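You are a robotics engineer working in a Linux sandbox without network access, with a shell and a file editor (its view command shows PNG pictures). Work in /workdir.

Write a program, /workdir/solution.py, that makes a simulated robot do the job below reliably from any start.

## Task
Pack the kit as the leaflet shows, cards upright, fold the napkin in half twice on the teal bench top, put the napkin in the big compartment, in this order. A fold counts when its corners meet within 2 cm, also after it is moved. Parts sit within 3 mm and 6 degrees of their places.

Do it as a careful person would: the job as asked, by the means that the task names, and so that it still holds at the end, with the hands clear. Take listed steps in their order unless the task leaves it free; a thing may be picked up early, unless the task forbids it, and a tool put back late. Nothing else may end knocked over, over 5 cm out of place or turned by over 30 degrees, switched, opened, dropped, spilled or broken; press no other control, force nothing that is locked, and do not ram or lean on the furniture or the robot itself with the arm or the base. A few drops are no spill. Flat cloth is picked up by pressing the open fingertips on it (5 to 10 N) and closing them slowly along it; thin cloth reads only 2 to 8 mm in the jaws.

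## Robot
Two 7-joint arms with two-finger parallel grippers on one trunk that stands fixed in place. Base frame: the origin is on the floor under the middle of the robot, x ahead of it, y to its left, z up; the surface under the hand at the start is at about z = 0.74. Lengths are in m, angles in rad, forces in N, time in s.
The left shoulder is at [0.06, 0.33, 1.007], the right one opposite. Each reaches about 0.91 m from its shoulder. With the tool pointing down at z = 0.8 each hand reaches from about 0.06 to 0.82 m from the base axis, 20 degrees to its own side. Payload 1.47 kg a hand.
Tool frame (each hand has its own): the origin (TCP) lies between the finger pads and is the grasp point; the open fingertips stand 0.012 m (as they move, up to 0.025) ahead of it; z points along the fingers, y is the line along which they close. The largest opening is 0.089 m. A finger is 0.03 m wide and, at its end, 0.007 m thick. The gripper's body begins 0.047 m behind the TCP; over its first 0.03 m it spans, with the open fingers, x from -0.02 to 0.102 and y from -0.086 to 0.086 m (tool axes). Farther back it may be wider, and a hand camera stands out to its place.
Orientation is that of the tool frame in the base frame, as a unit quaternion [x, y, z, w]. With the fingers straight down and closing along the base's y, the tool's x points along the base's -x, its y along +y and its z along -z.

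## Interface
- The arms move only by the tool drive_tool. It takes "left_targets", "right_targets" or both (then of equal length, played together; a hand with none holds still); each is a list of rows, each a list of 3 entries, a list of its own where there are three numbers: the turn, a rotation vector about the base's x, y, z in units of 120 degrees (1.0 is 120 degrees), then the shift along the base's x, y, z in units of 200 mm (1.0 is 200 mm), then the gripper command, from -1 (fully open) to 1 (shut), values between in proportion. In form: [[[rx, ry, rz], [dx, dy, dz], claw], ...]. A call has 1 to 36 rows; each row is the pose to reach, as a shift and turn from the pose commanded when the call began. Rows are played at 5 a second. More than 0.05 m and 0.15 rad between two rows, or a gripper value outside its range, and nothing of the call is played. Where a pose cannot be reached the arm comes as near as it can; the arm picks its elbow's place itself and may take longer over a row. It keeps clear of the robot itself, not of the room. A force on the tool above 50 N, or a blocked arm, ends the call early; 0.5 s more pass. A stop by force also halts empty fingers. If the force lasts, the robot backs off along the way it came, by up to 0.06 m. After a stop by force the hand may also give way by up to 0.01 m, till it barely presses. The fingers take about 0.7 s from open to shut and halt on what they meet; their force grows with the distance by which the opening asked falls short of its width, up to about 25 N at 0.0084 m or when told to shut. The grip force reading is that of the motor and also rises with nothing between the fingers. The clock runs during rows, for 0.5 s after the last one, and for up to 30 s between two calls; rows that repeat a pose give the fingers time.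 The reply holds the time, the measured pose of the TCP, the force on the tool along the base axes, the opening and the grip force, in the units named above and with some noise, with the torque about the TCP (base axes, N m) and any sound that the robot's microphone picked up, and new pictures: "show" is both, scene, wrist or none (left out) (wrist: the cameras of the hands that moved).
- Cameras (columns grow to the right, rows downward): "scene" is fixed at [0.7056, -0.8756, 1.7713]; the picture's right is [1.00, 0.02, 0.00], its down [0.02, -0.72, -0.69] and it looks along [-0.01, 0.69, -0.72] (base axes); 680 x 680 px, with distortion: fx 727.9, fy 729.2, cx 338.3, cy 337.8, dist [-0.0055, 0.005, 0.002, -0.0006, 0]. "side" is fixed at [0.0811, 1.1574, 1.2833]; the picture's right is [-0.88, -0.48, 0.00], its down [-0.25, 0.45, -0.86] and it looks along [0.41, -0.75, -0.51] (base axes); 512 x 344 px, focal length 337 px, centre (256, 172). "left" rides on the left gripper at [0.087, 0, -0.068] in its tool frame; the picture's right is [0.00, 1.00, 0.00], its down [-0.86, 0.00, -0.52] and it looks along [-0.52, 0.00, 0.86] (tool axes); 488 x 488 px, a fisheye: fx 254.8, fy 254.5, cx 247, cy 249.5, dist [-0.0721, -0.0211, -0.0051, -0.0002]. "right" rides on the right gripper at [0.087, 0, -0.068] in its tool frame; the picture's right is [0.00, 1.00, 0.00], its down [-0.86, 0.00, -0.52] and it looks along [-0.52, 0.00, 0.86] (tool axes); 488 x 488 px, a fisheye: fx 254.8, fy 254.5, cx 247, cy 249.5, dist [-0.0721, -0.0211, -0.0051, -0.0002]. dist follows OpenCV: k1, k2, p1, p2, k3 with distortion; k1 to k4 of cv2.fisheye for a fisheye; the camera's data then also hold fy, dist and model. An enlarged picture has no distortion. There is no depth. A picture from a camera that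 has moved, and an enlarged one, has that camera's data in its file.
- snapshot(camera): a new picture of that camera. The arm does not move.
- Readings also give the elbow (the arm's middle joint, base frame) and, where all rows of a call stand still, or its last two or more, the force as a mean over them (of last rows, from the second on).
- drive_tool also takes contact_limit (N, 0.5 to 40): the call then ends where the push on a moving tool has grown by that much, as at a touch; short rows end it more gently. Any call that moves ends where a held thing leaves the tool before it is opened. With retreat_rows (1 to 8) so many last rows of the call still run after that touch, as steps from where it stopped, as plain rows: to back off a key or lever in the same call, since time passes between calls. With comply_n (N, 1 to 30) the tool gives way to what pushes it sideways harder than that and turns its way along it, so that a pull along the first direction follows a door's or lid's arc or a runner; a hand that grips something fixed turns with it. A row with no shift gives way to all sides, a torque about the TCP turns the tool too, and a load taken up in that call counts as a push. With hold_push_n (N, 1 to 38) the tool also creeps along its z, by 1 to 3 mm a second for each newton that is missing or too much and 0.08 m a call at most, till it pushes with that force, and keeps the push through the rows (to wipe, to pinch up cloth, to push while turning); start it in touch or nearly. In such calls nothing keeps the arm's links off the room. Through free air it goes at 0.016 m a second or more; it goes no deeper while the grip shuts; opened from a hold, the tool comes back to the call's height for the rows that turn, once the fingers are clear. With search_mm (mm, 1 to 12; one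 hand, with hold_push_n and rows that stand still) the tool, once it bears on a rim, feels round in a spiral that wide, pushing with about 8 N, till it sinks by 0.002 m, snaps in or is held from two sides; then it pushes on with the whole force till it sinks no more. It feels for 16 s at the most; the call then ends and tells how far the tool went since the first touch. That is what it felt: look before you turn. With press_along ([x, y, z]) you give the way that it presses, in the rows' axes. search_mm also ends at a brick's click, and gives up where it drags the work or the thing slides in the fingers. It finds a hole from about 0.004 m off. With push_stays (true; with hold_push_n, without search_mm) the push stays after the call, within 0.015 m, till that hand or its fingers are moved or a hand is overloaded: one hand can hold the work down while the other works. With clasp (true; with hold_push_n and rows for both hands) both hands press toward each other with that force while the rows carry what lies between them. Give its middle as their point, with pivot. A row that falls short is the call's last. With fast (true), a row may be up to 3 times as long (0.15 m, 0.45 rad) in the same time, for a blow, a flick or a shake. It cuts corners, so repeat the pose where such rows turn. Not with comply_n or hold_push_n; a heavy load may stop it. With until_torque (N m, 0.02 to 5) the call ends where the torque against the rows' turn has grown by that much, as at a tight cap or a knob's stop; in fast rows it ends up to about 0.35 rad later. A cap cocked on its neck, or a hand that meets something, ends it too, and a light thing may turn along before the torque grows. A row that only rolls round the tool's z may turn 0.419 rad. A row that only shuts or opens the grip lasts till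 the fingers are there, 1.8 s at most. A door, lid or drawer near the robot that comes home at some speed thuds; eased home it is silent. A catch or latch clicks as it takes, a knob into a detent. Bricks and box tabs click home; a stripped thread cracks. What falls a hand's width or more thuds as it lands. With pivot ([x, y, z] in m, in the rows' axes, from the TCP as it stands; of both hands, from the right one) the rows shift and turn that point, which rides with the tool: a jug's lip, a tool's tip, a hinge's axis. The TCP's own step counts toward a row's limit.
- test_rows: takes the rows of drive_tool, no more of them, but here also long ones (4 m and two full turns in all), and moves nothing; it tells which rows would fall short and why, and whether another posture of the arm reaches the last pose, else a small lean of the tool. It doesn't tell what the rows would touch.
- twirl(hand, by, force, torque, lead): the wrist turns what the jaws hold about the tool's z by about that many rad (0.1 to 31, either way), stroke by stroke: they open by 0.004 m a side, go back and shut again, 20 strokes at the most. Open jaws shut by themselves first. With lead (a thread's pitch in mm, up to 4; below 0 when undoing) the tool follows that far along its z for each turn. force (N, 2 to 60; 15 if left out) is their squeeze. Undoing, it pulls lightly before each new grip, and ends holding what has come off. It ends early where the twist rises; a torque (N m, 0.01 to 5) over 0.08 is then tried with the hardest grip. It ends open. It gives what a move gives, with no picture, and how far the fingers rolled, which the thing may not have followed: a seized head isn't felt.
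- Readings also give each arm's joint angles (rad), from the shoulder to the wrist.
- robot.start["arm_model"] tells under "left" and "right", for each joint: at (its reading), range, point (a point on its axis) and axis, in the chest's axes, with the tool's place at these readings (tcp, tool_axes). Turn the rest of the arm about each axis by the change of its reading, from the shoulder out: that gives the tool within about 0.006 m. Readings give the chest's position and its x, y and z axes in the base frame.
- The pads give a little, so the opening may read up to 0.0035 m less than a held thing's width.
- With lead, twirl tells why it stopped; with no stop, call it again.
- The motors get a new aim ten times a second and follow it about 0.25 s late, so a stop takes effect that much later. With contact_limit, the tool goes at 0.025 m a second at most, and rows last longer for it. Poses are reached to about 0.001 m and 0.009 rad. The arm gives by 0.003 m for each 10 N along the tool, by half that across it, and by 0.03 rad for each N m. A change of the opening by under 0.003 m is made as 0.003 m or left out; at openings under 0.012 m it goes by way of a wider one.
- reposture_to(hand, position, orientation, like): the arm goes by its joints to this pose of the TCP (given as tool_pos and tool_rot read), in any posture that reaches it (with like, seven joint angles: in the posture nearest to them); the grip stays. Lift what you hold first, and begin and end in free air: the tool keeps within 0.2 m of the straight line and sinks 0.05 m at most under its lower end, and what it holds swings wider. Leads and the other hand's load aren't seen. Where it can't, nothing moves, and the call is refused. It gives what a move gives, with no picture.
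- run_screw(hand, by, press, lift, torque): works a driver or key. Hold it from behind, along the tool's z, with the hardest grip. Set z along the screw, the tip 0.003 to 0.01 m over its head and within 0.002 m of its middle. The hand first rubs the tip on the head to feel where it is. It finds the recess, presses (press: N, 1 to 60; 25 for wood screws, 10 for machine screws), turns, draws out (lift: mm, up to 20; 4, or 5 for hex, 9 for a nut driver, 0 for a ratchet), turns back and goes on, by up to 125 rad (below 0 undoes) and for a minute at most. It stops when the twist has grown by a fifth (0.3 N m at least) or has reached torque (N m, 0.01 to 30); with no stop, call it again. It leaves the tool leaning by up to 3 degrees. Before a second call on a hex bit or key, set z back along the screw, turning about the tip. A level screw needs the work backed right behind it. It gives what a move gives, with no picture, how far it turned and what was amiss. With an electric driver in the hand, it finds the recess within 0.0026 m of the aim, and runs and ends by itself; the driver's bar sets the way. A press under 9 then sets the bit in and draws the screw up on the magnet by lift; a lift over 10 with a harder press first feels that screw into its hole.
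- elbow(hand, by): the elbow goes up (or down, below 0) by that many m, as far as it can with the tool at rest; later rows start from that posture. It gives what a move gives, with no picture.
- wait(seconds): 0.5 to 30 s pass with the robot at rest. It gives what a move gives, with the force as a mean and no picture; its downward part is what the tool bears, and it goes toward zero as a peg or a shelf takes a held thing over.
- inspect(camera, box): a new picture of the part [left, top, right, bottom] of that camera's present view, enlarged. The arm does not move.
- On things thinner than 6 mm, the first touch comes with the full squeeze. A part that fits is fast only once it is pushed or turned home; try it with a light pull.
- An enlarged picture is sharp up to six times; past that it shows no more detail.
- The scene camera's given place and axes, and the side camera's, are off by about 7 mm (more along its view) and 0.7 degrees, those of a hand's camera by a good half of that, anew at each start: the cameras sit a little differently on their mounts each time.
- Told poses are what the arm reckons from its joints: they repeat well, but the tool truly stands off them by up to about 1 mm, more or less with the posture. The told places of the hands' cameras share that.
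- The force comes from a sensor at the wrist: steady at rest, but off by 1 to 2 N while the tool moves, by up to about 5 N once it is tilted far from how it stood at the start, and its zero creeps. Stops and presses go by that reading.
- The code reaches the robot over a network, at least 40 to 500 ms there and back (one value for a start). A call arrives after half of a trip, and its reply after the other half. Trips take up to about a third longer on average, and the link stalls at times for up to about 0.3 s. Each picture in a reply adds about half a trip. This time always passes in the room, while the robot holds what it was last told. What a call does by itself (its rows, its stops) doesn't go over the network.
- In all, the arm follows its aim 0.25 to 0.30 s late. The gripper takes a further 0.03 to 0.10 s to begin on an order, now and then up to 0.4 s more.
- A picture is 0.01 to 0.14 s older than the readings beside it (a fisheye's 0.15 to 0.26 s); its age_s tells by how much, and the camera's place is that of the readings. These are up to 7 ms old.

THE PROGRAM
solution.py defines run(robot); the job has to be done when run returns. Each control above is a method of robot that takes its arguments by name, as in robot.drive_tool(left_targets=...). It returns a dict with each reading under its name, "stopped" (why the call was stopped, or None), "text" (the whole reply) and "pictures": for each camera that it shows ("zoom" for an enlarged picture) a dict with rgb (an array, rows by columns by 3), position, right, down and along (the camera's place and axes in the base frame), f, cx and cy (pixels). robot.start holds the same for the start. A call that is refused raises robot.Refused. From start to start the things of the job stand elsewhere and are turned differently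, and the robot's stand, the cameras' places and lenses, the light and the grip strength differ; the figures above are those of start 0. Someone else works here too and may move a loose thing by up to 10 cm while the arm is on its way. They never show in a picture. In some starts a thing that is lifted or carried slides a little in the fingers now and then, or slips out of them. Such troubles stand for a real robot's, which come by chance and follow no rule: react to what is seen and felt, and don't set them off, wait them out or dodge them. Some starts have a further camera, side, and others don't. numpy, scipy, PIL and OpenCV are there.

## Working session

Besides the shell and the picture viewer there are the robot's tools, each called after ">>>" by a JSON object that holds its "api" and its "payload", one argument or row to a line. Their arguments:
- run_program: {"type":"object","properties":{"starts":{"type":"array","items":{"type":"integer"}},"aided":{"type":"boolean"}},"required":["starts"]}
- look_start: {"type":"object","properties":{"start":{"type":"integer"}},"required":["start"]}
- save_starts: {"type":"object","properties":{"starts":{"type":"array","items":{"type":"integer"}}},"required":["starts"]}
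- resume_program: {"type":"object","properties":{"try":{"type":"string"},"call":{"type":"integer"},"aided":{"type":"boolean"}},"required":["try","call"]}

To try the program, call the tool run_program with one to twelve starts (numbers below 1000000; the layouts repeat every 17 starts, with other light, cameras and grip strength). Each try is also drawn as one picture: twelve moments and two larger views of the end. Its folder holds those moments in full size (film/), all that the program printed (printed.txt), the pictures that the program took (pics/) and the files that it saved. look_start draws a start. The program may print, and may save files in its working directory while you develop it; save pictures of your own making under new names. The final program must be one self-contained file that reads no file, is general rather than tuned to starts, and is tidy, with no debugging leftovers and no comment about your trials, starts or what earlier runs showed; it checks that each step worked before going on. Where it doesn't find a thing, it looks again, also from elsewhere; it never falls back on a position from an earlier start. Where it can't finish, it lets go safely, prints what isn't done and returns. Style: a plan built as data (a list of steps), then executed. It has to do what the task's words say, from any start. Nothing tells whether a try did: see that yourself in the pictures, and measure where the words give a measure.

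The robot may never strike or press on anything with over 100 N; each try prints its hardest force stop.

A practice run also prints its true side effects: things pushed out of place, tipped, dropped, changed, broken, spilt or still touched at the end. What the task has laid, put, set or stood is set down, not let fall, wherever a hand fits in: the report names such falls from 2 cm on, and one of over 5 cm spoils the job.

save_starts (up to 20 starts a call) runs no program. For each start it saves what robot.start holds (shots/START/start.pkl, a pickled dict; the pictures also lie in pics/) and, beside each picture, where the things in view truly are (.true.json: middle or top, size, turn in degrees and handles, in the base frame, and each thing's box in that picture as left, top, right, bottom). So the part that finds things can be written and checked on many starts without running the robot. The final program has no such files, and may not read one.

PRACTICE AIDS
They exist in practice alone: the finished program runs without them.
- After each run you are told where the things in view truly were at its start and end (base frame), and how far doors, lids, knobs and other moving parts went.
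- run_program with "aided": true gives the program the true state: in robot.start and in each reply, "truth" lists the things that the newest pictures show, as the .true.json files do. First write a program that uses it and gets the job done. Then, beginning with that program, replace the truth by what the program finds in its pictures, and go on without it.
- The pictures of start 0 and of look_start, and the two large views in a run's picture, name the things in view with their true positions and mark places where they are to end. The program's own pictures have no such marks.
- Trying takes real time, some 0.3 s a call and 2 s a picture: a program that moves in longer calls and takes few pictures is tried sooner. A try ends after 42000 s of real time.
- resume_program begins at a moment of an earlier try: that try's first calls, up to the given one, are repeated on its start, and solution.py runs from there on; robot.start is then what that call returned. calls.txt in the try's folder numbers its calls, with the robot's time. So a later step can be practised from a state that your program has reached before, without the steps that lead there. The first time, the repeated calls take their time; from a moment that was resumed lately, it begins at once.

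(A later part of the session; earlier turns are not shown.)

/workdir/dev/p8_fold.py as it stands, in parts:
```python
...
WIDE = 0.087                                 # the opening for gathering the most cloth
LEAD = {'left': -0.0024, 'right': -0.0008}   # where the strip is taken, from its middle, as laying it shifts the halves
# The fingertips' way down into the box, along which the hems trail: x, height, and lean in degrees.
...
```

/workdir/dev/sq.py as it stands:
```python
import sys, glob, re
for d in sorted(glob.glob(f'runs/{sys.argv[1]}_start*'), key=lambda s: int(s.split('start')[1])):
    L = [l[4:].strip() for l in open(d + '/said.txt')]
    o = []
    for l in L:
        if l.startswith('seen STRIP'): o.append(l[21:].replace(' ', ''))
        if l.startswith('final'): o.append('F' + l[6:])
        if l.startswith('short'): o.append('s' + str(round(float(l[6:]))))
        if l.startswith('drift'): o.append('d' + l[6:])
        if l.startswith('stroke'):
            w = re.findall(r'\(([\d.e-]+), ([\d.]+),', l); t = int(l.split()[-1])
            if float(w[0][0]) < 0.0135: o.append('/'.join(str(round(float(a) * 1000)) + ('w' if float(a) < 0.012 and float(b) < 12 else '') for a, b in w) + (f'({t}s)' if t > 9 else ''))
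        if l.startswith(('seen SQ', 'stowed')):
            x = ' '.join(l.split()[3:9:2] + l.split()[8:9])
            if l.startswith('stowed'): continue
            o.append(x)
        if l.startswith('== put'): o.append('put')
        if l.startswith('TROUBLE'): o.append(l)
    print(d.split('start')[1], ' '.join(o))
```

```bash
cd /workdir; for r in 083 085 088 089 092; do python3 dev/sq.py $r | sed 's/.*F\[/F[/' | cut -c1-200; done
```

```text
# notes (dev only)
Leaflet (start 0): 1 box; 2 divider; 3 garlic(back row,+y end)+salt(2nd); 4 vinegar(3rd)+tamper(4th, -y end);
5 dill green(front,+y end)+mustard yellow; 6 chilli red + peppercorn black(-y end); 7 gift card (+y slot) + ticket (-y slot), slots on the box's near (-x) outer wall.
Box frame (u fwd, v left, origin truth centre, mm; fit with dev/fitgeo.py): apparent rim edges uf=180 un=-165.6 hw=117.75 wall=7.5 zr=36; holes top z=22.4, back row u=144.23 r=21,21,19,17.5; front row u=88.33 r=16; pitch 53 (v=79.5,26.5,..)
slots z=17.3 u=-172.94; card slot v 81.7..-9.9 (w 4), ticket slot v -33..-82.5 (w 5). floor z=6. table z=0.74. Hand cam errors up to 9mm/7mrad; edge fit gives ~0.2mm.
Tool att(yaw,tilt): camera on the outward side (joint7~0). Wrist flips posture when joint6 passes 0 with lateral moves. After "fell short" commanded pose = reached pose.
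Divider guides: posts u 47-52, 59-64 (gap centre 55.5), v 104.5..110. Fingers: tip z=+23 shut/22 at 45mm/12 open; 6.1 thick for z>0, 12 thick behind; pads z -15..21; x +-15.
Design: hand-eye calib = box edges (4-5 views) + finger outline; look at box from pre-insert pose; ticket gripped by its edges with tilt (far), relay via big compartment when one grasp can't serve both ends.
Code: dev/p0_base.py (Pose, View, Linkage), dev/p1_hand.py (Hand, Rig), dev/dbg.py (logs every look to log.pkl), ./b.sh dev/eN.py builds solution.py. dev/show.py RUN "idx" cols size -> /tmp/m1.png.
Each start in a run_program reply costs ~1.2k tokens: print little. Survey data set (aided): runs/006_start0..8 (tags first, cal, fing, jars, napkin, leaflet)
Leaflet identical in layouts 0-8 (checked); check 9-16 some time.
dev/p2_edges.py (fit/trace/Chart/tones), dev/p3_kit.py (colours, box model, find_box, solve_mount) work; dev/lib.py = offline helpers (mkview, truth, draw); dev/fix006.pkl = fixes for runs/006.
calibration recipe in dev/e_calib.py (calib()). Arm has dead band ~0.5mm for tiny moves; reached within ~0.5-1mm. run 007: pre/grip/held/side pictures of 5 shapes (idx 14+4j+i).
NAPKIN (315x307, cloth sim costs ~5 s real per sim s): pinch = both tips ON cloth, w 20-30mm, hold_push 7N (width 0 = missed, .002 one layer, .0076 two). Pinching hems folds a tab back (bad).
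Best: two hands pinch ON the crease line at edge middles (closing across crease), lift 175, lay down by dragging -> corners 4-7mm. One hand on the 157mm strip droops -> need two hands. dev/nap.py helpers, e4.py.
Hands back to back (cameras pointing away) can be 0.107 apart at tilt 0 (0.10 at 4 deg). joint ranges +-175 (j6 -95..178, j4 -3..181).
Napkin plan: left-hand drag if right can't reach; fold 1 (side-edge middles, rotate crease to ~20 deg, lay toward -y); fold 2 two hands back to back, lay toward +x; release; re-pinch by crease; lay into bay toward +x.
dev/p7_napkin.py (Cloth, find_cloth) good; dev/p8_fold.py (drag + fold 1 work, run 015). Build: ./b.sh dev/cal.py dev/e6.py. Pinch must close ALONG a free edge. Fold 2 pinch (w40, 7.5N) took only the top layer (width .0026).
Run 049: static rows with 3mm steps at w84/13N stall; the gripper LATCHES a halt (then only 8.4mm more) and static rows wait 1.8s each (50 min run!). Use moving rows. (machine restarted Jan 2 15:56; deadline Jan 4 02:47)
Run 050: fold-2 w=84 latches weak (right 7-8mm, 10-16N); going back to w=54.
Run 051: fold 2 w54 new geometry OK (18mm; let_go shifted top half 13mm); rear-finger undo moved only top layer (26mm). Resume 051_start6 call 133 = square facing the wall. Trying pin tails + move front finger.
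Run 052: stow with pinned tails + FRONT finger undo (land at y=+22) works: 14mm, flat.
NEW BUILD: ./b.sh dev/pk.py dev/full.py (whole job; p9_job.py = final plan/run; say/probe/peek lines are dev only). Troubles depend on the start NUMBER, not the layout (21: chilli slips).
Run 054: pinch apex is NODE-LOCKED (OFF1=5 jumped 13mm) -> OFF1=0. Shear -5 is intrinsic. Stow adds +0..9 to bottom half => lay fold 2 AWAY from robot (A leading, c1 on top). Steep lay tucked the bottom hem. Cards lean after release/tap -> straighten().
Run 055: fold 2 away from robot reachable (W high+low). w54 pinch jams when >2mm off the TOP layer's middle; cumulative shifts -> node jump. delta (inner slip 8-10) absent for wide pinches (w86). Stow flap tucks under (start 34) -> try roll.
Resume build: ./r.sh "RS, STEPS = 38, ['fold_second']" (after mkresume.py 38); resume 055_start38 call 68
F[-1.0,2.7] [14,12,10] [-11,4,11] 23 0.26 put 8/8 [14,8,9] [-7,10,16] 24 0.19 TROUBLE the napkin does not lie flat in the big compartment
F[-1.0,3.7] [14,11,9] [-6,1,6] 16 0.25 put 6/10 d[-7.2,-1.0] 12/10 d[-4.0,-11.0] 6/9 [24,21,14] [-9,-1,6] 26 0.22
F[-2.0,1.0] [2,-1,-1] [2,6,8] 9 0.25 put 6/11 d[-6.0,2.0] 11/7w d[-4.5,-3.5] 11/7 d[-5.5,-2.2] 10/6 d[2.0,-2.0] 10/4 d[-9.2,-2.5] 6/4 [12,11,11] [-2,1,2] 12 0.23
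F[-1.8,-0.3] [3,-1,-3] [-2,12,15] 18 0.26 put 6/11 d[-4.5,-2.0] 9/10 d[-0.7,-3.7] 7/10 d[-10.2,7.7] 11/4 d[0.5,-2.8] 6/10 d[6.7,-2.0] 7/4 [13,7,-35] [-3,13,11] 51 0.23
F[-1.3,-2.3] [15,14,9] [-7,-9,13] 24 0.26 put 7/10 d[-4.5,nan] 12/10 d[1.3,nan] 8/8w [25,18,-5] [-14,13,21] 46 0.16 TROUBLE the napkin does not lie flat in the big compartment
F[-1.5,2.5] [12,11,3] [-7,5,14] 22 0.26 put 7/4 [14,11,3] [-6,6,11] 20 0.19 TROUBLE the napkin does not lie flat in the big compartment
F[-0.5,3.5] [7,4,-1] [-5,-4,1] 10 0.25 put 5/10 d[-1.0,-0.0] 5/6 [7,6,4] [-5,-2,0] 8 0.24
F[-0.8,-2.5] [9,12,11] [-5,-1,3] 12 0.26 put 6/9 d[-0.2,4.5] 6/10 d[0.8,-6.0] 7/11 d[2.2,4.2] 9/10 d[-3.7,-7.5] 9/8 d[-5.0,-0.3] 7/4 [11,11,14] [-1,2,4] 15 0.22
F[-0.5,1.0] [11,7,3] [-7,0,4] 14 0.25 put 9/4 d[4.0,0.0] 6/4 [11,5,-10] [-4,10,15] 28 0.23
F[-0.3,2.2] [8,8,7] [-5,2,4] 10 0.24 put 6w/4 [12,11,9] [-6,3,4] 13 0.12 TROUBLE the napkin does not lie flat in the big compartment
F[-0.5,-4.2] [9,15,11] [-5,-10,-3] 18 0.25 put 10/7 [6,-7,-18] [-3,-24,-10] 26 0.22
F[2.2,2.5] [14,11,9] [-8,1,3] 16 0.25 put 8/11 [8,6,7] [-5,2,3] 10 0.25
F[1.0,-1.7] [14,18,15] [-7,-13,-8] 22 0.26 put 9/8 [6,17,18] [1,-7,-5] 19 0.21
F[1.2,2.2] [14,23,21] [-8,-16,-12] 28 0.26 put 12/12 [3,16,14] [-2,-11,-8] 20 0.22
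F[-1.3,4.5] [14,6,4] [-7,3,6] 16 0.26 put 10/9 [5,3,1] [-4,5,8] 13 0.22
F[2.2,2.2] [1,17,13] [1,-23,-19] 28 0.25 TROUBLE the napkin does not lie neatly folded
F[0.5,-0.3] [10,14,10] [-2,-10,-7] 17 0.26 put 5/9 [9,21,20] [-4,-14,-12] 25 0.23
F[-0.8,-4.2] [13,13,11] [-7,-8,-6] 15 0.25 2 [5,4,2] [0,-2,2] 5 0.25 put 10/5 [-2,-3,-4] [3,1,3] 6 0.23
F[-2.0,-0.5] [1,0,-2] [2,-3,0] 5 0.23 2 [-14,-15,-18] [7,1,4] 18 0.25 put 8/7 [-15,-16,-17] [6,-3,0] 17 0.21
F[-2.3,5.0] [13,7,5] [-6,-12,-7] 15 0.25 2 [-3,-9,-11] [1,-5,-1] 11 0.26 put 10/8 [-2,-17,-19] [2,2,5] 20 0.21
F[-4.7,-0.3] [7,-4,-5] [-4,8,10] 19 0.26 0 [7,-4,-4] [-4,8,11] 19 0.26 put 11/12 [6,4,3] [-3,9,12] 16 0.23
F[-1.0,0.5] [10,10,7] [-5,-5,-1] 12 0.25 0 [6,6,3] [-4,-4,-1] 8 0.26 put 7/6 [7,7,6] [-5,-6,-4] 9 0.22
F[-0.8,1.5] [13,14,11] [-7,-16,-12] 21 0.25 2 [4,3,2] [3,-6,-2] 10 0.24 put 8w/5 [-1,-2,-3] [3,-6,-2] 9 0.21
F[-1.3,-0.3] [13,15,14] [-4,-13,-10] 20 0.25 0 [14,16,15] [-7,-16,-12] 23 0.26 put 8/8 [8,7,5] [-5,-16,-13] 17 0.22
F[-4.5,3.2] [16,-6,-8] [-8,6,8] 28 0.24 2w [-2,-25,-25] [1,13,16] 30 0.24 put 8/8 [-5,-34,-37] [2,17,20] 42 0.23
F[-0.8,0.1] [14,23,21] [-8,-14,-10] 27 0.24 s19 7w [5,16,15] [-4,-9,-5] 19 0.24 put 7/7 [7,17,16] [-3,-9,-5] 19 0.21
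F[-1.1,-4.9] [6,7,5] [-4,-13,-10] 15 0.25 s7 put 6/10 [3,-1,-4] [-4,-15,-14] 15 0.21
F[-0.6,1.3] [10,11,8] [-5,-7,-3] 14 0.24 s9 2 [7,7,4] [-3,-4,0] 8 0.24 put 6/6 [10,10,9] [-3,-5,-4] 11 0.21
F[-0.3,-4.9] [8,10,8] [-4,-5,-2] 12 0.25 s10 0 2 [8,10,7] [-2,-4,-1] 11 0.25 put 6/11 [11,10,9] [-5,-5,-3] 12 0.24
F[-1.3,1.1] [7,7,5] [-5,-12,-9] 14 0.25 s7 put 13/6 [12,12,10] [-4,-10,-9] 16 0.23
F[0.2,0.1] [11,15,-41] [-8,-2,2] 56 0.26 s15 2 [3,6,-51] [-2,4,8] 57 0.26 put 7/6 [-2,9,-18] [-1,1,-4] 27 0.22
F[0.7,7.8] [-1,14,11] [2,-10,-8] 19 0.25 s11 7 [-14,10,9] [6,-11,-10] 30 0.25 put 6w/10 [-14,8,-19] [5,-10,-7] 27 0.24
F[-3.8,2.6] [18,16,15] [-8,-10,-6] 19 0.25 s16 8 [6,15,15] [1,-9,-5] 18 0.25 put 7/12 [1,9,7] [2,-8,-2] 13 0.23
F[-2.3,-3.6] [11,17,14] [-7,-9,-5] 19 0.24 s16 0 2 [-5,0,-2] [-3,-4,-1] 6 0.24 s0 put 6/10 [-3,8,8] [-1,-5,-4] 12 0.23 s7
F[1.4,-0.4] [14,25,23] [-7,-19,-15] 31 0.27 s-1 put 8/8 [6,20,18] [-1,-16,-13] 25 0.24 s18 1 2 [8,21,18] [-2,-18,-15] 28 0.25 s10
F[-2.3,2.1] [1,1,1] [0,3,5] 5 0.24 s4 put 8/7 [7,5,5] [-5,1,2] 9 0.23 s7
F[-1.1,0.6] [11,15,12] [-4,-18,-15] 23 0.25 s13 0 1 [1,2,1] [-3,-18,-14] 18 0.25 s0 put 9/6 [-7,-4,-6] [1,-12,-10] 13 0.25 s1
F[-2.6,-1.9] [12,16,15] [-5,-7,-3] 17 0.25 s17 0 2 [0,3,1] [1,-1,2] 4 0.25 s4 put 8/8 [-6,5,4] [4,-2,1] 13 0.22 s4
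F[0.7,2.8] [11,28,24] [-5,-18,-15] 33 0.26 s-1 put 7/7 [6,18,17] [-2,-13,-10] 23 0.22 s16 4w [-9,5,2] [3,-10,-6] 19 0.22 s4
F[-2.6,0.3] [1,2,1] [0,1,3] 4 0.25 s4 put 7/8 [10,8,7] [-9,-7,-5] 13 0.25 s9
F[-2.1,0.6] [8,8,7] [-7,-8,-3] 11 0.25 s9 2 [4,4,3] [-4,-4,-1] 6 0.25 s2 put 7/7w [-1,-2,-3] [-1,0,2] 4 0.23 s1
```

```bash
cd /workdir && cat dev/rc4.py; python3 dev/rc4.py 260 "rect:-4,rect:-3,rect:-1" 093_start95 093_start97 093_start100 093_start99
```

```text
# montage by tags: rc4.py size "tag:index,tag:index" runs...
import sys, glob, pickle, numpy as np, cv2
size, spec = int(sys.argv[1]), [s.split(':') for s in sys.argv[2].split(',')]
cols = []
for r in sys.argv[3:]:
    L = sum((pickle.load(open(f, 'rb')) for f in sorted(glob.glob(f'runs/{r}/log*.pkl'))), [])
    ims = []
    for tag, k in spec:
        m = [e for e in L if e['tag'] == tag]
        try: im = m[int(k)]['rgb']
        except IndexError: im = np.zeros((9, 9, 3), np.uint8)
        s = size / max(im.shape[:2]); im = cv2.resize(np.ascontiguousarray(im).astype(np.uint8), None, fx=s, fy=s, interpolation=cv2.INTER_AREA)
        c = np.zeros((size, size, 3), np.uint8); c[:im.shape[0], :im.shape[1]] = im[:size, :size]
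        cv2.putText(c, r.split('start')[1], (3, 14), 0, 0.5, (255, 255, 0), 1); ims.append(c)
    cols.append(np.vstack(ims))
cv2.imwrite('/tmp/m1.png', np.hstack(cols)[..., ::-1])
```

View /tmp/m1.png

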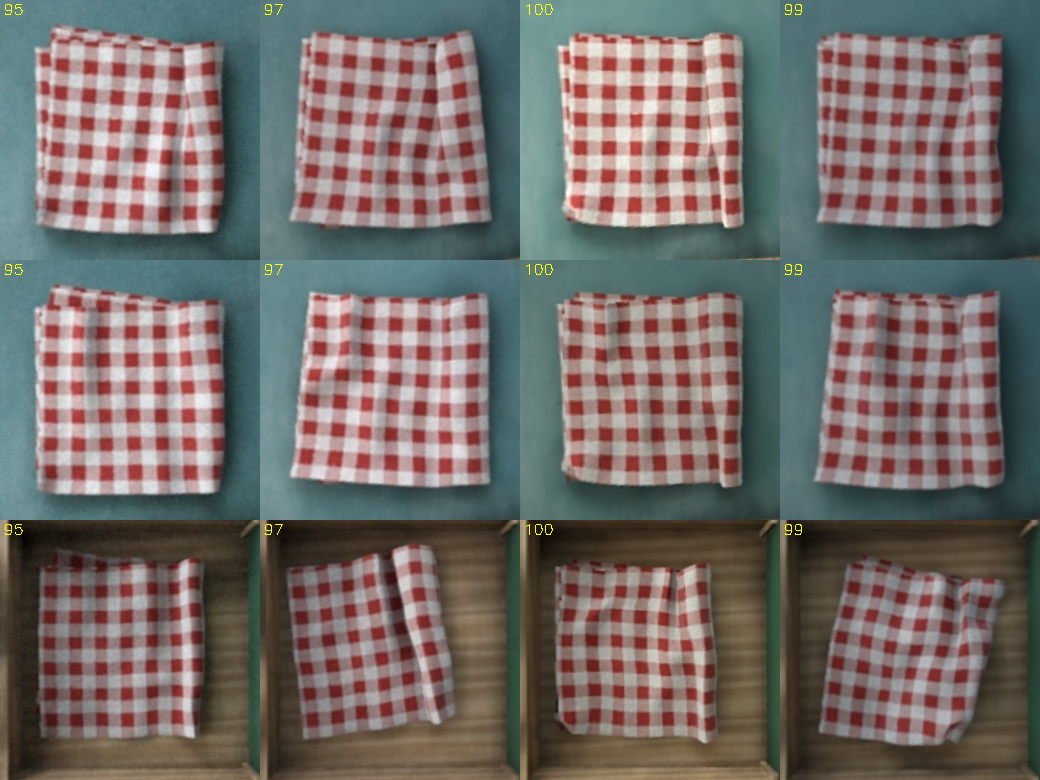

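```bash
cd /workdir && sed -i "s/^LEAD = {'left': -0.0024, 'right': -0.0008}/LEAD = {'left': -0.0035, 'right': -0.0011}/" dev/p8_fold.py && grep -n "^LEAD" dev/p8_fold.py; cat dev/p4_parts.py dev/p5_plan.py
```

```text
6:LEAD = {'left': -0.0035, 'right': -0.0011}   # where the strip is taken, from its middle, as laying it shifts the halves


# ---------------------------------------------------------------- the parts

class Part:
    """A part of the kit. Its frame starts under its foot, and seat is that frame's place in the box.

    Each of its aspects is a way to rest: its pose over the ground, and the patches (height, colour, size)
    that it then shows from above. The fingers reach down to one of the heights in depths, each with its
    cost. It sinks by socket into its seat, the last of that by drop on its own where the fingers cannot follow.
    """

    def __init__(self, name, seat, socket, depths, patches, drop=0.0):
        self.name, self.seat, self.socket, self.depths, self.drop = name, seat, socket, depths, drop
        self.aspects = [(Pose(self.rest * UP), patches)]
        self.pose, self.packed = None, False

    def grips(self):
        """The ways to hold it as it stands: (the tool's pose in its frame, the width held, how awkward that is)."""
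        for depth, shallow in self.depths.items():
            for yaw, width, awkward in self.holds(depth):
                for tilt in rad(np.arange(0, 56, 5)):
                    corner = tool(0 * UP, 0, tilt)([-0.015, 0, 0.023])
                    pose = upright(depth * UP, yaw) @ tool([-max(corner[0], 0), 0, -corner[2]], 0, tilt)
                    yield pose, width, awkward + shallow + ((tilt - rad(22)) / rad(20)) ** 2


class Round(Part):
    """A container, given in mm by its profile (r, z), the heights of its label's edges and its stripes (from, to, colour)."""

    rest, turns, sole = 0.0, rad(np.arange(0, 360, 10)), np.zeros((1, 3))

    def __init__(self, name, hole, profile, bands, stripes, depths, patches, drop=0.0):
        super().__init__(name, Pose([*HOLES[hole][:2], FLOOR]), TRAY - FLOOR, depths, patches, drop)
        self.r, self.z = np.array(profile, float).T * MM
        self.bands, self.height, self.girth = np.array(bands) * MM, self.z[-1], 2 * self.r.max()
        levels = np.union1d(self.z, np.arange(0.01, self.height, 0.01))
        self.cloud = np.vstack([ring(z * UP, self.radius(z), count=16)[:, :3] for z in levels])
        self.fallen = Pose([0, -self.height / 2, self.girth / 2], turn([-np.pi / 2, 0, 0]))
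        self.aspects.append((self.fallen, [self.stripe(low * MM, high * MM, colour) for low, high, colour in stripes]))

    def radius(self, z):
        return np.interp(z, self.z, self.r, -1, -1)

    def stripe(self, low, high, colour):
        return 0.024, colour, [2 * self.radius((low + high) / 2), high - low], (low + high - self.height) / 2

    def holds(self, depth):
        return [(0.0, 2 * self.radius(np.linspace(depth, self.height, 40)).max(), 0)]

    def low_grips(self, anywhere):
        """The ways to hold it as it lies: by its belly at any slant that keeps it off the palm, or also at or by its ends."""
        belly = self.z[self.r == self.r.max()].max()
        depths = [(max(belly - 0.028, 0.007), 0)] + [(0.0, 3), (belly - 0.014, 3)] * anywhere
        for beyond, shallow in ((0.011, 0), (0.005, 3)):
            for yaw in [0, np.pi] * anywhere:
                pose = Pose([beyond - 0.022, 0, self.height / 2], np.roll(np.eye(3), 1, 0))
                yield pose @ upright(0 * UP, yaw), self.height, 4 + shallow
            for tilt in rad(np.outer([-1, 1], np.arange(30, 141, 5)).ravel()):
                pad = tool(0 * UP, 0, tilt)(corners([-0.015, 0, -0.01], [0.015, 0, 0.022]))
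                x = np.sign(tilt) * (beyond - (np.sign(tilt) * pad[:, 0]).max())
                for depth, aside in depths:
                    pose = tool([x, 0, depth - pad[:, 2].min()], 0, tilt)
                    if pose.inv()(self.cloud)[:, 2].min() > -0.042:
                        yield pose, self.girth, shallow + aside

    def outline(self, eye, sunk=0.0):
        """The rings and flank lines that stand out from this place."""
        levels = np.concatenate([self.z, self.bands])
        slopes = np.diff(self.r) / np.diff(self.z)
        below, above = (np.array([1e3, *slopes, -1e3])[np.searchsorted(self.z, levels + step)] for step in (-1e-6, 1e-6))
        rows = []
        for k, z in enumerate(levels):
            circle = ring(z * UP, self.radius(z), count=40)
            sight = eye.p - circle[:, :3]
            low, high = ((sight * circle[:, 6:9]).sum(1) > slope * sight[:, 2] for slope in (below[k], above[k]))
            rows.append(circle[low | high if k >= len(self.z) else (low != high) & (below[k] > above[k])])
        for k, slope in enumerate(slopes):
            share = (self.r[k] + slope * (eye.p[2] - self.z[k])) / (norm(eye.p[:2]) + 1e-9)
            for side in (-1, 1) if abs(share) < 0.9 else ():
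                out = heading(bearing(eye.p) + side * np.arccos(share))
                rows.append(edge(*[self.r[j] * out + self.z[j] * UP for j in (k, k + 1)], out, step=0.0025))
        rows = np.vstack(rows)
        rays = rows[:, None, :3] + unit(eye.p - rows[:, None, :3]) * np.arange(0.002, 0.11, 0.003)[:, None]
        return rows[(norm(rays[..., :2], axis=-1) > self.radius(rays[..., 2]) - 0.0003).all(1) & (rows[:, 2] >= sunk)]


class Flat(Part):
    """A card or board that stands in a rack, with its x along its length."""

    rest, turns = 0.004, (0.0, np.pi)

    def __init__(self, name, place, size, mouth, depths, patches):
        super().__init__(name, upright(place, np.pi / 2), mouth - place[2], depths, patches)
        self.length, self.thickness, self.height = np.array(size) * MM
        self.sole = np.array([[-0.5, 0, 0], [0.5, 0, 0]]) * self.length
        self.cloud = np.array([[x, y * self.thickness / 2, z] for y in (-1, 1)
                               for x in np.linspace(-0.5, 0.5, size[0] // 6) * self.length
                               for z in np.linspace(0, self.height, 5)])
        self.rack = self.cloud[::5] * [1 + 0.014 / self.length, 0.032 / self.thickness, 0] + (RACK - self.rest) * UP

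    def holds(self, depth):
        by_faces = [(yaw, self.thickness, 0) for yaw in (0, np.pi)]
        return by_faces + [(yaw, self.length, 1) for yaw in (-np.pi / 2, np.pi / 2) if self.length < 0.07]

    def outline(self, eye, sunk=0.0):
        """The edges between the faces that are seen from this place and those that are not."""
        half = np.array([self.length, self.thickness, self.height - sunk]) / 2
        middle, rows = (sunk + half[2]) * UP, []
        for axes in (np.roll(np.eye(3), k, 0) for k in range(3)):
            for one, other in (axes[1:] * [[a], [b]] for a in (-1, 1) for b in (-1, 1)):
                centre = middle + half * (one + other)
                if ((eye.p - centre) @ one > 0) != ((eye.p - centre) @ other > 0):
                    reach = half * axes[0] - 0.0005 * axes[0]
                    rows.append(edge(centre - reach, centre + reach, unit(one + other), step=np.clip(norm(reach) / 15, 0.0003, 0.004)))
        return np.vstack(rows)


def kit():
    """The parts in the leaflet's order."""
    def jar(name, hole, cap, spice):
        return Round(name, hole, [(15, 0), (15, 48), (13, 53), (14.4, 54.5), (14.4, 65), (13.6, 66)], [29, 39.6],
                     [(0, 28, spice), (29, 39, LABEL), (40, 66, spice)], {0.033: 0, 0.042: 1}, [(0.065, cap, [0.029])])

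    return [
        Flat('divider', (GUIDE_LINE, 0, FLOOR), (218, 6, 46), RIM, {0.02: 0},
             [(height, FOREST, [0.218, 0.008]) for height in (0.03, 0.046)]),
        Round('garlic bulb', 0, [(15, 0), (18, 5.5), (19.3, 9), (19.5, 19.5), (17, 27.5), (10, 36), (4, 42), (3, 52)], [],
              [(2, 36, IVORY)], {0.011: 0, 0.016: 4}, [(0.022, IVORY, [0.037])], drop=0.0105),
        Round('salt pot', 1, [(20, 0), (20, 56.5), (19, 58)], [25, 41.8, 50],
              [(0, 25, BLUE), (25, 58, LABEL)], {0.026: 0, 0.034: 1}, [(0.057, WHITE, [0.04])]),
        Round('vinegar bottle', 2, [(18, 0), (18, 66), (14, 77), (8.2, 85), (7.7, 96), (9, 97), (9, 107)], [29, 55],
              [(0, 29, AMBER), (29, 55, LABEL), (55, 90, AMBER)], {0.088: 0}, [(0.105, GOLD, [0.018]), (0.072, AMBER, [0.034])]),
        Round('tamper', 3, [(16.5, 0), (16.5, 31.5), (9, 42), (8.4, 69), (11, 83), (6, 90)], [],
              [(0, 35, WOOD), (40, 90, WOOD)], {0.062: 0}, [(0.084, WOOD, [0.021]), (0.025, WOOD, [0.033])]),
        jar('dill jar', 4, GREEN, DILL),
        jar('mustard jar', 5, YELLOW, MUSTARD),
        jar('chilli jar', 6, RED, CHILLI),
        jar('peppercorn jar', 7, BLACK, PEPPER),
        Flat('gift card', (SLOT_LINE, SLOTS[0][0], 0.004), (90, 3, 58), RACK, {0.035: 0},
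             [(height, PAPER, [0.09, 0.006]) for height in (0.03, 0.055)]),
        Flat('price ticket', (SLOT_LINE, SLOTS[1][0], 0.004), (48, 4, 50), RACK, {0.0345: 0},
             [(0.015, WALNUT, [0.06, 0.032]), (0.048, BLACK, [0.048, 0.006])])]


def locate(part, views, pose, reaches, others=(), sunk=None, lean=0.0):
    """Lays the outline of a part that stands or lies onto the pictures; gives its pose and the share that was met."""
    sunk = sunk or (RACK - part.rest if part.rest else 0.0)
    terms = []
    for view in views:
        nearer = [other.pose(other.cloud) for other in others if norm(other.pose.p - view.eye.p) < norm(pose.p - view.eye.p)]
        terms.append((view, cover(view, nearer, gripper_mask(view)), lambda eye: part.outline(eye, sunk),
                      lambda x, view=view: pose.nudged(x).inv() @ view.eye))
    spread = [0.01, 0.01, 0, lean, 0, 0.1 * bool(part.rest)] if pose.stands else [0.01, 0.0005, 0.01, 0.02, 0.1, 0]
    x, met, count = fit(terms, np.array(spread) + 1e-6, reaches)
    return pose.nudged(x), met * (count > 12)


def locate_near(part, views, pose, reaches, others=(), lean=0.0):
    """The same, tried again from starts that are turned and shifted, and end for end if it lies."""
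    results = []
    for start in [pose] if pose.stands else [pose, pose.nudged([0, 0, part.height, 0, np.pi, 0])]:
        best = locate(part, views, start, reaches, others, lean=lean)
        for axis, step in ([(5, 0.1)] * bool(part.rest) + [(1, 0.004)] if pose.stands else [(2, 0.003)]) + [(0, 0.005)]:
            middle = best[0]
            for k in (-1, 1, -2, 2, -3, 3):
                if best[1] < (0.8 if pose.stands and not part.rest else 0.98):
                    found = locate(part, views, middle.nudged(k * step * np.eye(6)[axis]), reaches, others, lean=lean)
                    best = found if found[1] > best[1] + 0.02 else best
        results.append(best)
    return max(results, key=lambda found: found[1])


def spot_parts(parts, views, room, fallen):
    """Finds the parts by their colours first, then by their outlines, also as fallen ones if asked. Gives those not found."""
    def nearest(pose):
        return sorted(views, key=lambda view: norm(view.eye.p - pose.p))[:4]

    chart = Chart(views, (0.2, room.box.p[1] - 0.56), (1.02, room.box.p[1] + 0.15))
    ground, guesses = room.ground(chart.grid), []
    for part in parts:
        for rest, patches in part.aspects[:1 + fallen]:
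            for spot, colour in chart.guesses(patches, 3, ground < BENCH + 0.01):
                if colour > 0.1:
                    pose, met = locate(part, nearest(spot), spot.at_height(room.ground(spot.p)) @ rest, (0.005, 0.003, 0.002))
                    guesses.append((colour + met, met, part, pose))
    missing, taken = list(parts), []
    for _, met, part, pose in sorted(guesses, key=lambda guess: -guess[0]):
        middle = pose(part.height / 2 * UP)[:2]
        if part in missing and met > 0.35 and all(norm(middle - other) > 0.025 for other in taken):
            part.pose = locate_near(part, nearest(pose), pose, (0.004, 0.003, 0.002))[0]
            missing.remove(part)
            taken.append(middle)
    spot_parts.guesses = guesses  # dev
    return missing


# ---------------------------------------------------------------- choosing a grasp

def box_cloud():
    """Points on the box's walls and guide posts."""
    lines = []
    for x0, x1, y, z in ((-0.166, 0.18, 0.118, RIM), (-0.1578, 0.1722, 0.11, RIM), (-0.1578, 0.1722, 0.11, 0.028)):
        loop = np.array([[x0, -y, z], [x1, -y, z], [x1, y, z], [x0, y, z]])
        lines += [edge(a, b, UP)[:, :3] for a, b in zip(loop, np.roll(loop, 1, 0))]
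    return np.vstack(lines + [corners([0.047, -0.1045, RIM], [0.064, 0.1045, RIM])])


BOX_CLOUD = box_cloud()
# Halves of the gripper's tapering body, of the block on its back and of its camera, each from corner to corner.
HAND_LUMPS = MM * np.array([[[-23, 0, -77], [23, 50, -47]], [[-31, 0, -110], [31, 56, -77]], [[-40, 0, -300], [40, 60, -110]],
                            [[-56, 0, -132], [0, 16, -85]], [[0, 0, -125], [108, 18, -50]]])


class Room:
    """What a hand has to keep clear of: the bench, the box and points on the things about."""

    def __init__(self, box, points):
        self.box, self.points = box, points

    def near(self, pose):
        return Room(self.box, self.points[norm(self.points - pose.p, axis=1) < 0.33])

    def ground(self, points):
        """The height of the bench, the box's floor or its tray under each point."""
        x, y, _ = np.moveaxis(self.box.inv()(points), -1, 0)
        return BENCH + ((abs(x - 0.007) < 0.17) & (abs(y) < 0.115)) * np.where(x > GUIDE_LINE + 0.003, TRAY, FLOOR)

    def gaps(self, pose, width, opening):
        """How far a hand is from the things and from the ground, while its fingers move between two widths."""
        inner, outer, tip = width / 2, opening / 2, max(fingertip(width), fingertip(opening))
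        low, high = np.array([[[-0.015, inner, tip - 0.04], [0.015, outer + 0.007, tip]],
                              [[-0.009, inner, tip - 0.05], [0.009, outer + 0.015, tip - 0.01]],
                              [[-0.018, inner, -0.06], [0.018, outer + 0.04, tip - 0.037]],
                              [[-0.007, 0, -0.095], [0.007, outer + 0.045, -0.06]], *HAND_LUMPS]).transpose(1, 0, 2)
        local = pose.inv()(self.points)[:, None]
        local[..., 1] = abs(local[..., 1])
        hull = pose(np.where(corners([0, 0, 0], [1, 1, 1])[:, None], high, low * [1, 0, 1] - high * [0, 1, 0]).reshape(-1, 3))
        return (norm(np.maximum(0, np.maximum(low - local, local - high)), axis=-1).min(initial=1.0),
                (hull[:, 2] - self.ground(hull)).min())


class Stance:
    """One way for a hand to stand at a part, with its cost."""

    def __init__(self, hand, pose, grip, width, play, room):
        self.hand, self.pose, self.tool, self.width, self.room = hand, pose, pose @ grip, width, room
        self.opening = max(width + 2 * play, 0.013)
        self.cost = np.inf
        swing, spare = hand.arm.swing(self.tool), hand.arm.spare(self.tool)
        if abs(swing) < rad(115) and spare > 0.005 and self.tool.R[2, 2] < -0.25 and self.opening < OPEN:
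            gap, above = room.gaps(self.tool, width, self.opening)
            play = min(play, 0.004)
            if gap > 0.4 * play and above > 0:
                self.cost = ((swing / rad(50)) ** 2 + 10 * self.tool.R[2, 1] ** 2
                             + 8 * max(0, 1 - gap / (2 * play)) ** 2 + 4 * max(0, 1 - spare / 0.03) ** 2)

    @cached_property
    def strain(self):
        """The further cost of a posture with the wrist nearly straight, twisted, or folded close to the trunk."""
        joints = self.hand.arm.posture(self.tool)
        if joints is None or self.tool([0, 0, -0.25])[0] < 0.2:
            return np.inf
        wrist = self.hand.arm.forward(joints)[1][5]
        if norm(self.room.points - wrist, axis=1).min(initial=wrist[2] - BENCH) < 0.065:
            return np.inf
        return 30 * max(0, 0.3 - joints[5]) + 20 * max(0, abs(joints[4]) - 1.3) + 8 * max(0, joints[3] - 2.3)


def stances(hand, part, pose, grip, width, play, room):
    """The cheapest stances that hold the part at this pose with this grip, turned in any way that its shape allows."""
    every = [Stance(hand, pose @ upright(0 * UP, yaw), grip, width, play, room) for yaw in part.turns]
    return sorted((stance for stance in every if stance.cost < np.inf), key=lambda stance: stance.cost)[:8]


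def choose(hands, part, goal, room, skew):
    """The best pair of stances, with one grip, to take the part where it is and to set it at the goal; and their cost.

    A lying part may be taken askew, from a wider opening: the closing fingers turn it about its middle.
    """
    middle = part.pose(part.height / 2 * UP)
    start = upright(middle, skew) @ (part.pose + -middle)
    options, here, there = [], room.near(start), room.near(goal)
    for hand in hands:
        for grip, width, awkward in part.grips() if start.stands else part.low_grips(not skew):
            takes = stances(hand, part, start, grip, width, 0.004 + 0.03 * abs(skew), here)
            sets = stances(hand, part, goal, grip, width, 0.0018, there) if takes else []
            options += [(awkward + take.cost + put.cost + (hand.side > 0), take, put) for take in takes for put in sets]
    best = None, None, np.inf
    for cost, take, put in sorted(options, key=lambda option: option[0]):
        if cost < best[2] and cost + take.strain < best[2] and cost + take.strain + put.strain < best[2]:
            best = take, put, cost + take.strain + put.strain
    return best
```

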